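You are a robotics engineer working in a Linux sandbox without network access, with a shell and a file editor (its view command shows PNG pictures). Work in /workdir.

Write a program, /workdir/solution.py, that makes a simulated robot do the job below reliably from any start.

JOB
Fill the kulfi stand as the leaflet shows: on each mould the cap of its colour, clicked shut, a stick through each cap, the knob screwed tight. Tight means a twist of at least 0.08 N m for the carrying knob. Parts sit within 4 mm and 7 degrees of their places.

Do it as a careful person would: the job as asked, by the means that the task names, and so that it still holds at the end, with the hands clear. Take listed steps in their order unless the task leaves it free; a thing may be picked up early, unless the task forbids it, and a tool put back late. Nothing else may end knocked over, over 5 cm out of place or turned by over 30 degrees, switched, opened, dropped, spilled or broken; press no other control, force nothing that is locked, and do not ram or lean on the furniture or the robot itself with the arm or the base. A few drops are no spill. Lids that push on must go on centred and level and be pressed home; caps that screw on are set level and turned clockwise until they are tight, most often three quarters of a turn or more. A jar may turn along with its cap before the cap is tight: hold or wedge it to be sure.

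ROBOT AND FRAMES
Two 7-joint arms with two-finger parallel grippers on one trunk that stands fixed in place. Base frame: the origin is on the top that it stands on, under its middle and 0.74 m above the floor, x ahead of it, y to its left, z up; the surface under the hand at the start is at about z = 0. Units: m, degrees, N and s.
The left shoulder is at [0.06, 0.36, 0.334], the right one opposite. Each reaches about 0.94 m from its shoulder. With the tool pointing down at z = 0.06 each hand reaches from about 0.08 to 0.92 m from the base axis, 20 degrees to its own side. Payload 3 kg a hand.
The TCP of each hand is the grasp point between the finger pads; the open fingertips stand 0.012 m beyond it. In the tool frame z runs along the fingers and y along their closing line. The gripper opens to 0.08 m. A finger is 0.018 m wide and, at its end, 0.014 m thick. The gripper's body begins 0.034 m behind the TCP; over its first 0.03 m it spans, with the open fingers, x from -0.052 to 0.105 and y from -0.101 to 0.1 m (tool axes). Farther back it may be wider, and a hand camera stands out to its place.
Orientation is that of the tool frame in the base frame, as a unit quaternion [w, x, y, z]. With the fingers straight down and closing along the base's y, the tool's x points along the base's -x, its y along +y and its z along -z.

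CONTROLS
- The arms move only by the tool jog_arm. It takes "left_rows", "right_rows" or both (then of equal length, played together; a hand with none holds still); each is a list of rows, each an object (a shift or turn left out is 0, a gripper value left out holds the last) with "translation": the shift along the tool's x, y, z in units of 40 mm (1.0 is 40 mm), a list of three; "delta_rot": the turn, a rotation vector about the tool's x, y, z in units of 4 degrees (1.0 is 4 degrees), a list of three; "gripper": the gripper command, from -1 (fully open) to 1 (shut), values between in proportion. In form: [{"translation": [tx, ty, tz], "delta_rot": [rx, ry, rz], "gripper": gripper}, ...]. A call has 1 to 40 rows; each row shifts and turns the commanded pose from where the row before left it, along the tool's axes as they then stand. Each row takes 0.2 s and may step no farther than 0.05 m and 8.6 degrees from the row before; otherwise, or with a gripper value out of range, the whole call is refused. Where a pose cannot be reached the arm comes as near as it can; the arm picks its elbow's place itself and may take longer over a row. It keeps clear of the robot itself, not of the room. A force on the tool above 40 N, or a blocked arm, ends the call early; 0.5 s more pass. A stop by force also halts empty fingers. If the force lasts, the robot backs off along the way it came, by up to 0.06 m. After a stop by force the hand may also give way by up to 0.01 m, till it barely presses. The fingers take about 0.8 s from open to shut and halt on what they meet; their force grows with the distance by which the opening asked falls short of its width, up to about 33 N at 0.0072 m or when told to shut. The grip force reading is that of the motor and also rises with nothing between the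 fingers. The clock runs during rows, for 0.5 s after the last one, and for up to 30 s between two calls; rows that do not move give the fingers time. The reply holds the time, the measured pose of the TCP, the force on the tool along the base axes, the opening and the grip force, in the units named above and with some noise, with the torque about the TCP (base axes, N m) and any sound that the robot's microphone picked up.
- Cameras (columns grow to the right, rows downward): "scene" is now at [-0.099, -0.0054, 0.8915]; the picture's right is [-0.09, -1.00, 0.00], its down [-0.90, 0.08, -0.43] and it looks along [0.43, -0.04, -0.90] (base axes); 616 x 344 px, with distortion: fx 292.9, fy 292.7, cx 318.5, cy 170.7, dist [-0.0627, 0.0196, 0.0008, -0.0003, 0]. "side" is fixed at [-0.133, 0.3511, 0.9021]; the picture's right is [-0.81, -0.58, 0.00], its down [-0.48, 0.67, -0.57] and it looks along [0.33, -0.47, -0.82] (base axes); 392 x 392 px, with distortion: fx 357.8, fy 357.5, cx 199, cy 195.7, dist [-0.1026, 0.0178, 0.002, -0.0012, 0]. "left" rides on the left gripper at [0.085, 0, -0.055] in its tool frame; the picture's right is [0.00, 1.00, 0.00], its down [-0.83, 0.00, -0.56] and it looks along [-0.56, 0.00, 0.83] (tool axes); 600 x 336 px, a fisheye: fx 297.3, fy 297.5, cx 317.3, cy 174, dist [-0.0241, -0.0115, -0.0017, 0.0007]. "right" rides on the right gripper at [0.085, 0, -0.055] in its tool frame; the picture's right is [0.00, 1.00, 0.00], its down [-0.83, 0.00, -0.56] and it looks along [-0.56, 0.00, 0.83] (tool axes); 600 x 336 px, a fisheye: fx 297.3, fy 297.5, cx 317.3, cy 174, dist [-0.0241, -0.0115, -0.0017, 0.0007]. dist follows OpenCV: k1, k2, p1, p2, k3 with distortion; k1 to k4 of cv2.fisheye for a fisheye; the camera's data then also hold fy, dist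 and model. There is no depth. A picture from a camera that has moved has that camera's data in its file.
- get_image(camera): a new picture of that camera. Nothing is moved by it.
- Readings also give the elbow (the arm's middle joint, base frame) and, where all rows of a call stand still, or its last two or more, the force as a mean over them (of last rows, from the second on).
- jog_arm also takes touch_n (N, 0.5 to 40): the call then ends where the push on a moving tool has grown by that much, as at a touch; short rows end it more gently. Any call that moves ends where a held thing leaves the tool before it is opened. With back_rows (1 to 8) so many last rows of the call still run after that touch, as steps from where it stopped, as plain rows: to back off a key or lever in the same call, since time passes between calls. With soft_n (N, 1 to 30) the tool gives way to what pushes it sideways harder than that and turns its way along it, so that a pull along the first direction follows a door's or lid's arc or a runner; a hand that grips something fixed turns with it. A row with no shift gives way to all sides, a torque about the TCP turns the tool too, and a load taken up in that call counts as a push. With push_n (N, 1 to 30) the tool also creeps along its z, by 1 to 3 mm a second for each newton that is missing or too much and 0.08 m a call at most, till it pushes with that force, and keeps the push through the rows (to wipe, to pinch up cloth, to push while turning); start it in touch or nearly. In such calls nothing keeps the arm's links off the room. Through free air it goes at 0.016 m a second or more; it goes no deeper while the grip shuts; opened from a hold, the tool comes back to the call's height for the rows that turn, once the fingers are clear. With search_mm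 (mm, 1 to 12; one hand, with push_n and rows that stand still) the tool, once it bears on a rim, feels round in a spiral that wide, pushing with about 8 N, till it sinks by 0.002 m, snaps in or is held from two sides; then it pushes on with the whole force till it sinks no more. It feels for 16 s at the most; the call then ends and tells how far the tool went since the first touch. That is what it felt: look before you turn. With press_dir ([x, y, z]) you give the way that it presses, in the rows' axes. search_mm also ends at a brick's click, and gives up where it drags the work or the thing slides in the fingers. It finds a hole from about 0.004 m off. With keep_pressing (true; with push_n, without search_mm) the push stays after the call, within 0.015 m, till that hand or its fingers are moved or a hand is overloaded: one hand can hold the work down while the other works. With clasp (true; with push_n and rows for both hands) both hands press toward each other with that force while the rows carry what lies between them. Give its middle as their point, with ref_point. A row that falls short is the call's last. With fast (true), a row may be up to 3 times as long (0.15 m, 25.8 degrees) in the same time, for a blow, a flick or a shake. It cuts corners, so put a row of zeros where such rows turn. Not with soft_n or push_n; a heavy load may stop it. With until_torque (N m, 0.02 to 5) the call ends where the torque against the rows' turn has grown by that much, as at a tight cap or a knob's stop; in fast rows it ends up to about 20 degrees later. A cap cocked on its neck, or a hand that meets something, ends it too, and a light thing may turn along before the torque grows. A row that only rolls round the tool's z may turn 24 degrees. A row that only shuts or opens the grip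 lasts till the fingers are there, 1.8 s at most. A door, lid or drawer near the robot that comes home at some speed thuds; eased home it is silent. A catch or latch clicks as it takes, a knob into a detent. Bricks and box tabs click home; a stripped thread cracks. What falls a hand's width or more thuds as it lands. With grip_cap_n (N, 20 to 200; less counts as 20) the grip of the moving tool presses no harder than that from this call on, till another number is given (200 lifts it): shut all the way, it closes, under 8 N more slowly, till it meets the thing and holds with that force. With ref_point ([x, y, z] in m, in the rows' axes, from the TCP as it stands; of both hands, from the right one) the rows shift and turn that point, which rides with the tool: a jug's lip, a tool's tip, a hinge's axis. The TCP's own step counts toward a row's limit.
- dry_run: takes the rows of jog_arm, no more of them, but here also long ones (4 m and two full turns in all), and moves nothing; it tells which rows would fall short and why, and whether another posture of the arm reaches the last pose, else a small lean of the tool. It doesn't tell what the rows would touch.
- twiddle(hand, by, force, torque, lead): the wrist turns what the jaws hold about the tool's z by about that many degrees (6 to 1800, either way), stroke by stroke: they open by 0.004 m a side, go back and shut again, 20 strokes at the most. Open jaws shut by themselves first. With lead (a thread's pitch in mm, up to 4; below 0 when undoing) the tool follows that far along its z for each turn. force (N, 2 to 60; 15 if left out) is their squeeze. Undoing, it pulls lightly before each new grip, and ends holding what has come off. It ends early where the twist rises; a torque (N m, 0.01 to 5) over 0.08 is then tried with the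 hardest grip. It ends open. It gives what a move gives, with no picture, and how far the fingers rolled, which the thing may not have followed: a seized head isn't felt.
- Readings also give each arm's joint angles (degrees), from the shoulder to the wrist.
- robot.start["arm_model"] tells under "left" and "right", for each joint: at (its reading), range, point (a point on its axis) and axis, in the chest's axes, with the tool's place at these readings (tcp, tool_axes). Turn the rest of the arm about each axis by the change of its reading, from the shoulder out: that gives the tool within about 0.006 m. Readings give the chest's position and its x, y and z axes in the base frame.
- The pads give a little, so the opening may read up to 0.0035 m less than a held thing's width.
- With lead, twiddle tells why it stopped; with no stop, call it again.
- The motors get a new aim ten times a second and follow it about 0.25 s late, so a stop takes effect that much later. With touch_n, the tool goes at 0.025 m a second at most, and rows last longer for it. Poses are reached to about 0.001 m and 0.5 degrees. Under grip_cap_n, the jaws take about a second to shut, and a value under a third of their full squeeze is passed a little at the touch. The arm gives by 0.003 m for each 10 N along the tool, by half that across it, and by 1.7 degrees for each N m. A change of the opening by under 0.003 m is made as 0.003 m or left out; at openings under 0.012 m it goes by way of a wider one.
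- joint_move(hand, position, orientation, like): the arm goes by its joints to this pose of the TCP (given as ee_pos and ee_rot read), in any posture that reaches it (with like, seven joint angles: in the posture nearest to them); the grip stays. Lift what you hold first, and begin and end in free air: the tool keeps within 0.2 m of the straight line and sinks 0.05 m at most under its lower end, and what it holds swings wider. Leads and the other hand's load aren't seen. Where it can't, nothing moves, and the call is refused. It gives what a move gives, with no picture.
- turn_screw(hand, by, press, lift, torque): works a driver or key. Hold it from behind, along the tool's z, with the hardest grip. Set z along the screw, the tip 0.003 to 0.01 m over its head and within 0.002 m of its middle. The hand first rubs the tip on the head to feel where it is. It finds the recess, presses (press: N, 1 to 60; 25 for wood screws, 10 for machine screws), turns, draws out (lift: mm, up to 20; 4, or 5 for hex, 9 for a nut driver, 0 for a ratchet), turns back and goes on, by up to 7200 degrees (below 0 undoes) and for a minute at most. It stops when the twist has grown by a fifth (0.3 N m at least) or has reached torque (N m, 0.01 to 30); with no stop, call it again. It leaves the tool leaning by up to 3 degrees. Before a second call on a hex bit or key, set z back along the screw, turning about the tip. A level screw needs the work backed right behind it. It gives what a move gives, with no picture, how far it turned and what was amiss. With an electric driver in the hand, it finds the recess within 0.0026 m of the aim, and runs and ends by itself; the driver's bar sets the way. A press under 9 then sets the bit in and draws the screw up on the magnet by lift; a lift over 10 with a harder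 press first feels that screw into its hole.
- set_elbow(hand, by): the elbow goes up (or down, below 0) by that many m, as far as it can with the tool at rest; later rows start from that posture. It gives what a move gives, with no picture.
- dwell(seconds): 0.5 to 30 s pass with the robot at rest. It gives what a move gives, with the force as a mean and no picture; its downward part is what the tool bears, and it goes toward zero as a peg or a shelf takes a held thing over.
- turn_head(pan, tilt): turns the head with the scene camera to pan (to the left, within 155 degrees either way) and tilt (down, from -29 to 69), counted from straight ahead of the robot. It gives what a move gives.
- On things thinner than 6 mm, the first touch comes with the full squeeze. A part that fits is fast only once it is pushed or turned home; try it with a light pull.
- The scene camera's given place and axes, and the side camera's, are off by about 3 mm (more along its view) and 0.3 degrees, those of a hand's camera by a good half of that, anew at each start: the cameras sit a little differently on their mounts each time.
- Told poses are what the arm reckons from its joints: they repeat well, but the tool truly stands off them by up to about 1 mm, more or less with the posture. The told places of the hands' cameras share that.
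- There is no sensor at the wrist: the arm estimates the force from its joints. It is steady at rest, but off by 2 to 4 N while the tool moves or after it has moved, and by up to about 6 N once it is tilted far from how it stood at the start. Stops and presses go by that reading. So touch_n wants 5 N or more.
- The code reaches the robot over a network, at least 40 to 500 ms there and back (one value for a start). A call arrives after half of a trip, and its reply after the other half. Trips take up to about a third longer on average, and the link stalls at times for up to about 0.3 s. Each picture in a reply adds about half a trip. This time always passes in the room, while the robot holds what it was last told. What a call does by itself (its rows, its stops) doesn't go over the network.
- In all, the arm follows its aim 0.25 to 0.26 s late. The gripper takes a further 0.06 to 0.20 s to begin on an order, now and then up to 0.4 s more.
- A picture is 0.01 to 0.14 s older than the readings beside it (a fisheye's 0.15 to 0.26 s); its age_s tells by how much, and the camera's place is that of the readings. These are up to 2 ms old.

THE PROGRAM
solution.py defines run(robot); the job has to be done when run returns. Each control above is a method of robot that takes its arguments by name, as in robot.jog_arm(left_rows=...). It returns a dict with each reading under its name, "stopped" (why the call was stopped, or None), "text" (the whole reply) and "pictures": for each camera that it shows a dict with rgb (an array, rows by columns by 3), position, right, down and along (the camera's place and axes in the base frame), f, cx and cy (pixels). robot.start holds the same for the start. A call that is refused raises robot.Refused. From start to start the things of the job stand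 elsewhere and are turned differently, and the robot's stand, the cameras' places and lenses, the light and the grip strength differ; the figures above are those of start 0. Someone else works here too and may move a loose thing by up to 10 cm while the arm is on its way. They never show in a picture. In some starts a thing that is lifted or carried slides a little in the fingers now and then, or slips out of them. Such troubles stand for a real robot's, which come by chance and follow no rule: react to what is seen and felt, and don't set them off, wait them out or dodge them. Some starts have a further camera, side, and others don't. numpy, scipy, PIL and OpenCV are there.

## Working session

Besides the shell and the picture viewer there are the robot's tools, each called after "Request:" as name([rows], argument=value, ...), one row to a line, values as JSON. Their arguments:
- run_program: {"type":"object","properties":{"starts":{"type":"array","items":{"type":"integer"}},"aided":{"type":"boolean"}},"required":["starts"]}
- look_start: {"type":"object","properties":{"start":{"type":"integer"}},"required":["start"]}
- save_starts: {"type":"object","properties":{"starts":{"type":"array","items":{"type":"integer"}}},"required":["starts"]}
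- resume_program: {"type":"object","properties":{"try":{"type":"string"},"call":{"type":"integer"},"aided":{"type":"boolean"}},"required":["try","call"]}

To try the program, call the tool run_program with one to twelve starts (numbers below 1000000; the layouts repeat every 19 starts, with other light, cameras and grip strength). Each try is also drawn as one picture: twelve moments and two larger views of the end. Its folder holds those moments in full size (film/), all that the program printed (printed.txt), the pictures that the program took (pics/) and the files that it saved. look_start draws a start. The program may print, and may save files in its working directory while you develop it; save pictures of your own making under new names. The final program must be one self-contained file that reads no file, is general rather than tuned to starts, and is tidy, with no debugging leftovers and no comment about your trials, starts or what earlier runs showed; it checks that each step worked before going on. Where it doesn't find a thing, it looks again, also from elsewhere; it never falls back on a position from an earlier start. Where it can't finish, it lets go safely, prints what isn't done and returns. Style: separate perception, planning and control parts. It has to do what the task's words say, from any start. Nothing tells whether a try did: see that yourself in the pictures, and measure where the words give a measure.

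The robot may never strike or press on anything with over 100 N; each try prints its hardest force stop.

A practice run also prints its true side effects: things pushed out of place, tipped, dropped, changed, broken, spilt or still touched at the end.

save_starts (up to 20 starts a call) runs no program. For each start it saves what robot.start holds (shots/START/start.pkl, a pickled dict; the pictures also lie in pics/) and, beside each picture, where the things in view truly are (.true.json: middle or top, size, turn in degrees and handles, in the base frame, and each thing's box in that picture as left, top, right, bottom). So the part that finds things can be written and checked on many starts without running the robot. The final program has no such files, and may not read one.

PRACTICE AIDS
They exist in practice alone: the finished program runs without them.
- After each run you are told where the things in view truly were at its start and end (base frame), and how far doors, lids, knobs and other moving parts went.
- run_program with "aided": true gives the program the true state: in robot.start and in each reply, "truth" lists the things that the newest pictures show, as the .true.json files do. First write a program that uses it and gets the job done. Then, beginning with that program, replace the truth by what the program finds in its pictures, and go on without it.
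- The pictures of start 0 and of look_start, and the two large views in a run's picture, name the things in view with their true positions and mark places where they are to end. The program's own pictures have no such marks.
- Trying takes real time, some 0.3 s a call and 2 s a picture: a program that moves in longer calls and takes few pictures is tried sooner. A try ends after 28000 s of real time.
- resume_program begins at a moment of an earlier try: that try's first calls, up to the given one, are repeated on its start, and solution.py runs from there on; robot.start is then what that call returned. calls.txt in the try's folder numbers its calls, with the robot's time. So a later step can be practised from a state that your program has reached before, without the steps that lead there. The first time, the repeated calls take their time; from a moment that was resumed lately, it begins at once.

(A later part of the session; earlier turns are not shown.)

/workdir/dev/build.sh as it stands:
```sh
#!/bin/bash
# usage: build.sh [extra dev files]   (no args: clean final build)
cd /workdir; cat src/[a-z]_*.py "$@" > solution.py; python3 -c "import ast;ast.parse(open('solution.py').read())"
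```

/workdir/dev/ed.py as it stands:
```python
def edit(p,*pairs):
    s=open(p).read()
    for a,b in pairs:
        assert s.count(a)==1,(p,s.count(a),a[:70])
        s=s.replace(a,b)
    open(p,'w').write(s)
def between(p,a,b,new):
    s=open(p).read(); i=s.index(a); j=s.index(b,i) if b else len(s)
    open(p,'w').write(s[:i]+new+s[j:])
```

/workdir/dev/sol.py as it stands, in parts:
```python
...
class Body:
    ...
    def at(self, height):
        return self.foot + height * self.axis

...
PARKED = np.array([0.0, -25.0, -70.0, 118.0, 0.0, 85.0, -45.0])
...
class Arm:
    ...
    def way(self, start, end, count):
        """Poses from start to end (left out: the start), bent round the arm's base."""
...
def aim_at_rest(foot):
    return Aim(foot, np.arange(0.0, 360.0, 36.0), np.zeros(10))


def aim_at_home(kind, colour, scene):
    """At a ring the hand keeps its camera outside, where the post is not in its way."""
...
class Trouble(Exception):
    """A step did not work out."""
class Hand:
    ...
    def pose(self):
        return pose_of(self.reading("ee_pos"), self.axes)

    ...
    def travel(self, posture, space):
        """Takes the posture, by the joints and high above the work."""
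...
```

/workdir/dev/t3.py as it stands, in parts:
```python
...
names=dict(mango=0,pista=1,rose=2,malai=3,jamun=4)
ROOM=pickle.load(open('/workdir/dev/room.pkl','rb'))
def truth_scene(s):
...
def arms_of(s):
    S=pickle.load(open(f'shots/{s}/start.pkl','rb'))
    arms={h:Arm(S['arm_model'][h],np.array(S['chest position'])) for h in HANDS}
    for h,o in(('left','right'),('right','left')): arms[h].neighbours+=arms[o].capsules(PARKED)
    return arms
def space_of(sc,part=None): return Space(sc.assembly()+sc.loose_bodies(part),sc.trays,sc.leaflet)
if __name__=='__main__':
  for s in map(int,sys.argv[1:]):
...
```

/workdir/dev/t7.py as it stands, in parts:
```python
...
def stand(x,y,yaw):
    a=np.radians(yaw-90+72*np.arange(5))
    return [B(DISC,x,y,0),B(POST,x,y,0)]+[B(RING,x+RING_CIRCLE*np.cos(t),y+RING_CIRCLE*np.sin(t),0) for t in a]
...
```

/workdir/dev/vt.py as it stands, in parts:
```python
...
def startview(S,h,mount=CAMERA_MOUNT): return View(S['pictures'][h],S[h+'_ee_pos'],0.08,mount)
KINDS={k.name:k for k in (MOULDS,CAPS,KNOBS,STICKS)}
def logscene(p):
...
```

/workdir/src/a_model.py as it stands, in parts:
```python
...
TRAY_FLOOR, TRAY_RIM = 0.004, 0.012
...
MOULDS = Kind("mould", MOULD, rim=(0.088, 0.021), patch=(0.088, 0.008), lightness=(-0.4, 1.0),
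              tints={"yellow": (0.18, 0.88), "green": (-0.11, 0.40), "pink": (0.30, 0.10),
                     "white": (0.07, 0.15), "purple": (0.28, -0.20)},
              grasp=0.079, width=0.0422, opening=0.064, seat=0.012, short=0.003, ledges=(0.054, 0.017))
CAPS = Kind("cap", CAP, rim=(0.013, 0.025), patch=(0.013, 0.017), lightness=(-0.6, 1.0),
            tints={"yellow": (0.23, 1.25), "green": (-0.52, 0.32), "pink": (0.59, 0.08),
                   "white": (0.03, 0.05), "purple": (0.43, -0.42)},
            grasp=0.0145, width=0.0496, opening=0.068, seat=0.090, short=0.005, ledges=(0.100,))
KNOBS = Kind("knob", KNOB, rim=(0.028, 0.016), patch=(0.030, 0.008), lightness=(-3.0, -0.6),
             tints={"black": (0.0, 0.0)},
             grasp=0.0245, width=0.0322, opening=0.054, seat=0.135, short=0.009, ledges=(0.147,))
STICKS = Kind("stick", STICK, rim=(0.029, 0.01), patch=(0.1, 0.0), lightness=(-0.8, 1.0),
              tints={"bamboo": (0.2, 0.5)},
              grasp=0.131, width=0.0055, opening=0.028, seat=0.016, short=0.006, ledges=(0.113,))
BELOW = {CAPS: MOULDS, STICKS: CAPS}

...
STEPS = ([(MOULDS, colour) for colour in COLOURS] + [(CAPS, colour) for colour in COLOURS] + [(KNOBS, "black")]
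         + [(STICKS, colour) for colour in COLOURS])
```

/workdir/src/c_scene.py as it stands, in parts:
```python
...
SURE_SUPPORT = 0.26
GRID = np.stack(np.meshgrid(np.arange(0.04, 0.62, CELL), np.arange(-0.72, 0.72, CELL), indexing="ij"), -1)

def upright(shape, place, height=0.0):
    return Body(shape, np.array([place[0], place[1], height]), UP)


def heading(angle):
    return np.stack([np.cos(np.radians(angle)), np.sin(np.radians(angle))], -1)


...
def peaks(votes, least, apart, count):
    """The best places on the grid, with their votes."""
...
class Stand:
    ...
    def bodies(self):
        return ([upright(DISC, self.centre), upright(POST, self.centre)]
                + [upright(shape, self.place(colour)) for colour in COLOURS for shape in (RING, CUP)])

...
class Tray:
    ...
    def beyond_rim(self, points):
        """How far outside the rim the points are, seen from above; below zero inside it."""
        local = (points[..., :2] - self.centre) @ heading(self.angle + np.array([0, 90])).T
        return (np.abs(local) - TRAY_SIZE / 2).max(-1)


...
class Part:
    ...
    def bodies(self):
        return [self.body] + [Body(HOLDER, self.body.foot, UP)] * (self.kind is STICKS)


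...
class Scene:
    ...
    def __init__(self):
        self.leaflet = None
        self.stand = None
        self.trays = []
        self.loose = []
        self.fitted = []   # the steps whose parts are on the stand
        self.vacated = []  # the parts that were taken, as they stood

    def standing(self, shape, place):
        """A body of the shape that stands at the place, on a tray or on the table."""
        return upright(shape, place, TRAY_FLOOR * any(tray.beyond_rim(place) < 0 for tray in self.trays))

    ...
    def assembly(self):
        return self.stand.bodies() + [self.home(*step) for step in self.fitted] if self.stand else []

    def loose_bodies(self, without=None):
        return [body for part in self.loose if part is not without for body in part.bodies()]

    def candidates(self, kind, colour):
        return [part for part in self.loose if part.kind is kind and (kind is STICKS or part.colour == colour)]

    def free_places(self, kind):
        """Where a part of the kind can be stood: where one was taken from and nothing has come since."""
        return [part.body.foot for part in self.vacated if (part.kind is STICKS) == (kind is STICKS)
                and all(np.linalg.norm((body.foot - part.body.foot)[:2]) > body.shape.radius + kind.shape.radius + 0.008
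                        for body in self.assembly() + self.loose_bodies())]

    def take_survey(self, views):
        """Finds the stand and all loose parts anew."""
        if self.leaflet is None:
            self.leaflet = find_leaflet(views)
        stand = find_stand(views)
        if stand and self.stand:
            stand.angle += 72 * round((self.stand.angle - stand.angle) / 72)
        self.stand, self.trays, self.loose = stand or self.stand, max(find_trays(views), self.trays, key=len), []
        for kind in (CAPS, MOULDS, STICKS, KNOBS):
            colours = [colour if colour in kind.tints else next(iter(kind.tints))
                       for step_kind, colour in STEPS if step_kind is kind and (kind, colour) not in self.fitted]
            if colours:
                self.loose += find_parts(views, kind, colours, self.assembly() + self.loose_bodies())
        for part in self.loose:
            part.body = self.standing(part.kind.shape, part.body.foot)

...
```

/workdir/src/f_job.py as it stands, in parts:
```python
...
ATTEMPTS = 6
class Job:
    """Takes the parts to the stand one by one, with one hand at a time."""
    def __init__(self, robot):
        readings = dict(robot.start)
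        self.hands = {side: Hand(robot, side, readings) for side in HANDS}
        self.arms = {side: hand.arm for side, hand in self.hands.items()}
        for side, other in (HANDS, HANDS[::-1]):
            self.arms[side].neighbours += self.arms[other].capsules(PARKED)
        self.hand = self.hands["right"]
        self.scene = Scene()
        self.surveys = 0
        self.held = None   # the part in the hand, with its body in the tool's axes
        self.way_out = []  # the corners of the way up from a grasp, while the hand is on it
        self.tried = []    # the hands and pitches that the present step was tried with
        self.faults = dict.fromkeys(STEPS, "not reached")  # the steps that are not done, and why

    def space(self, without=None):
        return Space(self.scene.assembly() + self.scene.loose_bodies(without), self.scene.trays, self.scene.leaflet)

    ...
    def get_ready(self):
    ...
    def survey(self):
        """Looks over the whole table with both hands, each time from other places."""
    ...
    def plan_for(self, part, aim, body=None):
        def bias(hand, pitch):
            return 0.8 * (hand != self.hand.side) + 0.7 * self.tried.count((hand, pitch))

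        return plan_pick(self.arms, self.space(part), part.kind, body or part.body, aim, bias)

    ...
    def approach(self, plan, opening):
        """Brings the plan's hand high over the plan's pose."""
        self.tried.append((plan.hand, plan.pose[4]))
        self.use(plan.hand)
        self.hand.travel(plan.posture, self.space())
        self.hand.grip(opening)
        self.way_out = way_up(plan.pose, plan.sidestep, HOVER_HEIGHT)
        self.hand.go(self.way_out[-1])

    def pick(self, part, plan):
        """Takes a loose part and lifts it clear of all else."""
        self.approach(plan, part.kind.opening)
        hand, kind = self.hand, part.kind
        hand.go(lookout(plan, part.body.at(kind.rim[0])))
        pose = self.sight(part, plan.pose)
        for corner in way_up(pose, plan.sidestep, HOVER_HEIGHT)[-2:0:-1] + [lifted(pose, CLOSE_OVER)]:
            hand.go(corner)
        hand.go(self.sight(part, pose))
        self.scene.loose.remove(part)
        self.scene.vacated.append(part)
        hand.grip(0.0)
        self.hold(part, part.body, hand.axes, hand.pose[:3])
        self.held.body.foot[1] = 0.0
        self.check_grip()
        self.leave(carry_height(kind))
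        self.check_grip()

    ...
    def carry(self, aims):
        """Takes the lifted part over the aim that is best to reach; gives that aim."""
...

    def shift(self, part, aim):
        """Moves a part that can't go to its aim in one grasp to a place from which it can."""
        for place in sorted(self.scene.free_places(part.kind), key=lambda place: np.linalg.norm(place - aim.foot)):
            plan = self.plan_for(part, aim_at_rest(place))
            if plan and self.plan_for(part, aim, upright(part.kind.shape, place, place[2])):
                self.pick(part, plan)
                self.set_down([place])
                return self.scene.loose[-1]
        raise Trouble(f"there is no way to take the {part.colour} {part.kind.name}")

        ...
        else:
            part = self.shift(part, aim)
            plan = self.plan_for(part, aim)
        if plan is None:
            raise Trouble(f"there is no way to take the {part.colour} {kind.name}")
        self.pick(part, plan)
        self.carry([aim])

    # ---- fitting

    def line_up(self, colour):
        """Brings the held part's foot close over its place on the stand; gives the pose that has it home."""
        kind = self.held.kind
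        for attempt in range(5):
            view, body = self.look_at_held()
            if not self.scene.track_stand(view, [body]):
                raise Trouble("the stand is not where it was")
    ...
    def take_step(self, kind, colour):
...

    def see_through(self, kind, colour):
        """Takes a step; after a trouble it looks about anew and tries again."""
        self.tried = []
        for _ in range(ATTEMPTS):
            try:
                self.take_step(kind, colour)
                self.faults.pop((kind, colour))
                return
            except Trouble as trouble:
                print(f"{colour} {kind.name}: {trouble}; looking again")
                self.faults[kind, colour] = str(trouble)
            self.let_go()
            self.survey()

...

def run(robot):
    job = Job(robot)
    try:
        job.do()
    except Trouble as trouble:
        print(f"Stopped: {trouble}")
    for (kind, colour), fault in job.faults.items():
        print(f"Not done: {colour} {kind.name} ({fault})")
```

```bash
cd /workdir; cat > /tmp/e2.py <<'E'
import sys; sys.path.insert(0,'/workdir/dev')
from ed import *
P='/workdir/src/c_scene.py'
between(P,'    def free_places(self, kind):','    def take_survey','''    def free_places(self, kind, without=None):
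        """A few places at which a part of the kind can be stood: in the empty holders, or else well apart on the trays."""
        others = self.assembly() + self.loose_bodies(without)
        if kind is STICKS:
            return [holder.foot for holder in self.empty_holders
                    if all(np.linalg.norm((body.foot - holder.foot)[:2]) > 0.015 for body in others)]
        spots = GRID[::5, ::5]
        room = np.min([np.linalg.norm(spots - body.at(body.shape.height / 2)[:2], axis=2) - body.shape.radius
                       for body in others + self.empty_holders], 0, initial=0.11)
        on_tray = np.any([tray.beyond_rim(spots) < -0.045 for tray in self.trays], 0)
        votes = (room > 0.055) * on_tray * (1 + 5 * room - np.linalg.norm((spots - WORK_MIDDLE) * [2, 1], axis=2))
        return [np.r_[place, TRAY_FLOOR] for place, _ in peaks(np.kron(votes, np.ones((5, 5))), 0.1, 0.09, 6)]

''')
edit(P,('''        self.fitted = []   # the steps whose parts are on the stand
        self.vacated = []  # the parts that were taken, as they stood
''','''        self.empty_holders = []
        self.fitted = []  # the steps whose parts are on the stand
'''),
('GRID = np.stack','WORK_MIDDLE = np.array([0.38, 0.0])\nGRID = np.stack'),
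('''    def take_survey(self, views):''','''    def take_up(self, part):
        self.loose.remove(part)
        self.empty_holders += part.bodies()[1:]

    def take_survey(self, views):'''))
P='/workdir/src/f_job.py'
edit(P,('''        self.scene.loose.remove(part)
        self.scene.vacated.append(part)
''','''        self.scene.take_up(part)
'''),
('''        self.tried = []    # the hands and pitches that the present step was tried with
''','''        self.step = None
        self.tried = []    # the steps, hands and pitches that were tried
'''),
('self.tried.count((hand, pitch))','self.tried.count((self.step, hand, pitch))'),
('self.tried.append((plan.hand, plan.pose[4]))','self.tried.append((self.step, plan.hand, plan.pose[4]))'))
between(P,'    def shift(self, part, aim):','    # ---- fitting','''    def shift(self, part, suits):
        """Moves a part to a free place that suits; tells whether there was a way."""
        for place in self.scene.free_places(part.kind, part):
            plan = suits(place) and self.plan_for(part, aim_at_rest(place))
            if plan:
                self.pick(part, plan)
                self.set_down([place])
                return True
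        return False

    def make_way(self, part, aim):
        """For a part that can't go to its aim in one grasp: moves it to where it can, or else moves a neighbour off."""
        def distance(point):
            return np.linalg.norm((point - part.body.foot)[:2])

        neighbours = [other for other in self.scene.loose
                      if other is not part and other.kind is not STICKS and distance(other.body.foot) < 0.13]
        if not (self.shift(part, lambda place: self.plan_for(part, aim, upright(part.kind.shape, place, place[2])))
                or any(self.shift(other, lambda place: distance(place) > 0.15)
                       for other in sorted(neighbours, key=lambda other: distance(other.body.foot)))):
            raise Trouble(f"there is no way to take the {part.colour} {part.kind.name}")

    def fetch(self, kind, colour):
        """Brings a part over its home on the stand."""
        if self.scene.stand is None or not self.scene.candidates(kind, colour):
            raise Trouble(f"the {kind.name if self.scene.stand else 'stand'} is not to be seen")
        aim = aim_at_home(kind, colour, self.scene)
        for _ in range(4):
            for part in self.scene.candidates(kind, colour):
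                plan = self.plan_for(part, aim)
                if plan:
                    self.pick(part, plan)
                    self.carry([aim])
                    return
            self.make_way(part, aim)
        raise Trouble(f"the {kind.name} is hemmed in")

''')
between(P,'    def see_through(self','def run(robot)','''    def attempt(self, kind, colour):
        """Takes a step; after a trouble it lets go and looks about anew."""
        self.step = kind, colour
        try:
            self.take_step(kind, colour)
            del self.faults[kind, colour]
        except Trouble as trouble:
            print(f"{colour} {kind.name}: {trouble}; looking again")
            self.faults[kind, colour] = str(trouble)
            for remedy in (self.let_go, self.survey):
                with suppress(Trouble):
                    remedy()

    def do(self):
        """Takes the leaflet's steps kind by kind; one that fails comes again after the others of its kind."""
        self.get_ready()
        self.survey()
        for kind in KINDS:
            for colour in ATTEMPTS * [colour for step_kind, colour in STEPS if step_kind is kind]:
                if (BELOW.get(kind), colour) in self.faults:
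                    self.faults[kind, colour] = f"its {BELOW[kind].name} is not done"
                elif (kind, colour) in self.faults:
                    self.attempt(kind, colour)
        self.hand.travel(PARKED, self.space())


''')
edit('/workdir/src/a_model.py',('BELOW = {','KINDS = (MOULDS, CAPS, KNOBS, STICKS)\nBELOW = {'))
edit('/workdir/dev/vt.py',('KINDS={k.name','KIND={k.name'))
E
python3 /tmp/e2.py; sed -i 's/KINDS\[/KIND[/g' dev/*.py; cat > dev/t34.py <<'E'
# Monte-Carlo: a part is moved by up to 10 cm; can the planner still get it?
from t3 import *
class FH: pass
def fakejob(s):
    j=Job.__new__(Job); j.scene=truth_scene(s); j.arms=arms_of(s); j.hand=FH(); j.hand.side='left'; j.tried=[]; j.step=None; j.log=[]
    def pick(part,plan): j.scene.take_up(part); j.held=part; j.log.append(f'{part.colour}-{part.kind.name}:{plan.hand[0]}{plan.pose[4]:+.0f}')
    def set_down(places): j.scene.loose.append(replace(j.held,body=upright(j.held.kind.shape,places[0],places[0][2]))); j.log.append('->%s'%places[0][:2].round(2))
    j.pick=pick; j.set_down=set_down; j.carry=lambda aims:None
    return j
if __name__=='__main__':
  rng=np.random.default_rng(int(sys.argv[1]))
  for n in range(int(sys.argv[2])):
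    s=int(rng.integers(19)); j=fakejob(s); sc=j.scene; i=int(rng.choice([0,1,2,3,4,5,5,5,6,7,7,8,9,10,10])); kind,c=STEPS[i]
    for k,cc in STEPS[:i]: sc.take_up(sc.candidates(k,cc)[0]); sc.fitted.append((k,cc))
    part=sc.candidates(kind,c)[0]
    while True:
        p=part.body.foot[:2]+rng.uniform(0.05,0.1)*heading(rng.uniform(0,360))
        if all(np.linalg.norm(b.foot[:2]-p)>b.shape.radius+kind.shape.radius+0.01 for b in sc.assembly()+sc.loose_bodies(part)) and all(abs(t.beyond_rim(p))>kind.shape.radius+0.004 for t in sc.trays) and p[0]<sc.leaflet[0]-0.04: break
    part.body=sc.standing(kind.shape,p); t=time.time(); todo=[(k,cc) for k,cc in STEPS[i:] if k is kind]; res='FAIL'
    for k,cc in todo+[(kind,c)]:
        try:
            j.fetch(k,cc); sc.fitted.append((k,cc))
            if cc==c: res='ok'; break
        except Trouble as e: j.log.append('!'+cc)
    print(res,s,c,kind.name,p.round(3),' '.join(j.log),'%.0fs'%(time.time()-t),flush=True)
E
export OMP_NUM_THREADS=1 OPENBLAS_NUM_THREADS=1; (timeout 560 python3 dev/t34.py 1 200 > /tmp/o1 2>&1 &  timeout 560 python3 dev/t34.py 2 200 > /tmp/o2 2>&1; wait); cat /tmp/o1 /tmp/o2 | wc -l;  cat /tmp/o1 /tmp/o2 | grep -- '->\|!\|Error\|line' | cut -c1-220
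```

```text
324
ok 4 yellow cap [ 0.414 -0.207] pink-cap:l+0 ->[0.37 0.23] yellow-cap:l-26 11s
ok 10 purple cap [ 0.131 -0.243] purple-cap:l-26 ->[ 0.28 -0.09] purple-cap:l+0 5s
FAIL 18 purple mould [0.079 0.128] !purple !purple 58s
ok 0 yellow cap [ 0.378 -0.339] pink-cap:l+0 ->[0.38 0.12] yellow-cap:l-14 9s
FAIL 18 green cap [ 0.161 -0.324] white-cap:l+0 ->[0.38 0.12] !green pink-cap:l+0 white-cap:l+0 purple-cap:l+38 ->[0.38 0.12] purple-cap:l+0 !green 64s
FAIL 11 purple mould [0.157 0.372] !purple !purple 56s
FAIL 18 yellow cap [ 0.384 -0.425] black-knob:r+14 ->[0.38 0.12] !yellow green-cap:l-14 pink-cap:l+0 white-cap:l+0 purple-cap:r+38 ->[0.38 0.25] purple-cap:l+0 !yellow 41s
ok 15 yellow cap [ 0.404 -0.407] black-knob:r+14 ->[0.38 0.15] yellow-cap:l-26 11s
ok 14 yellow cap [ 0.287 -0.417] yellow-cap:l+14 ->[0.38 0.13] yellow-cap:l+0 5s
ok 10 yellow cap [ 0.358 -0.141] pink-cap:l+0 ->[0.41 0.31] yellow-cap:l-26 ->[0.28 0.31] yellow-cap:r+0 14s
FAIL 6 black knob [ 0.416 -0.371] !black !black 28s
FAIL 2 yellow cap [ 0.413 -0.318] pink-cap:l+0 ->[0.38 0.12] !yellow green-cap:l-14 pink-cap:l+0 white-cap:l+0 purple-cap:l-26 !yellow 31s
ok 4 yellow cap [ 0.403 -0.217] pink-cap:l+0 ->[0.37 0.23] yellow-cap:l-14 12s
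FAIL 1 purple cap [ 0.159 -0.385] !purple !purple 39s
FAIL 14 green cap [ 0.157 -0.44 ] purple-cap:l+26 ->[0.38 0.13] !green pink-cap:l+0 white-cap:l+0 purple-cap:l+0 !green 60s
ok 10 yellow cap [ 0.352 -0.244] black-knob:l+0 ->[0.41 0.31] yellow-cap:l-26 ->[0.28 0.31] yellow-cap:r+0 13s
FAIL 2 yellow cap [ 0.399 -0.441] black-knob:r+14 ->[0.38 0.12] !yellow green-cap:l+0 pink-cap:l+0 white-cap:l+0 purple-cap:l-26 !yellow 35s
ok 18 yellow cap [ 0.305 -0.423] yellow-cap:l+14 ->[0.38 0.12] yellow-cap:l+0 4s
ok 17 yellow cap [ 0.382 -0.355] black-knob:l+14 ->[0.38 0.21] yellow-cap:l-14 9s
ok 0 yellow cap [ 0.383 -0.345] pink-cap:l+0 ->[0.38 0.12] yellow-cap:l-14 9s
FAIL 2 black knob [ 0.418 -0.416] !black !black 30s
ok 8 pink cap [ 0.313 -0.162] pink-cap:l+38 ->[0.38 0.16] pink-cap:l+0 2s
FAIL 0 yellow cap [ 0.397 -0.426] black-knob:r-14 ->[0.38 0.12] !yellow green-cap:l-14 pink-cap:l+0 white-cap:l+0 purple-cap:r-26 !yellow 34s
ok 6 yellow cap [ 0.378 -0.318] yellow-cap:l+38 ->[0.38 0.22] yellow-cap:l+0 3s
ok 14 yellow cap [ 0.368 -0.389] black-knob:r+14 ->[0.38 0.13] pink-cap:l+0 ->[0.36 0.25] !yellow green-cap:l-14 pink-cap:r+0 white-cap:l+0 purple-cap:l-26 yellow-cap:l-14 48s
FAIL 14 purple cap [ 0.151 -0.469] !purple !purple 37s
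FAIL 6 purple cap [ 0.172 -0.418] !purple !purple 40s
ok 2 yellow cap [ 0.397 -0.337] pink-cap:l+0 ->[0.38 0.12] yellow-cap:l-14 9s
```

```bash
cd /workdir; dev/build.sh dev/harness.py
```

```text
(no output)
```

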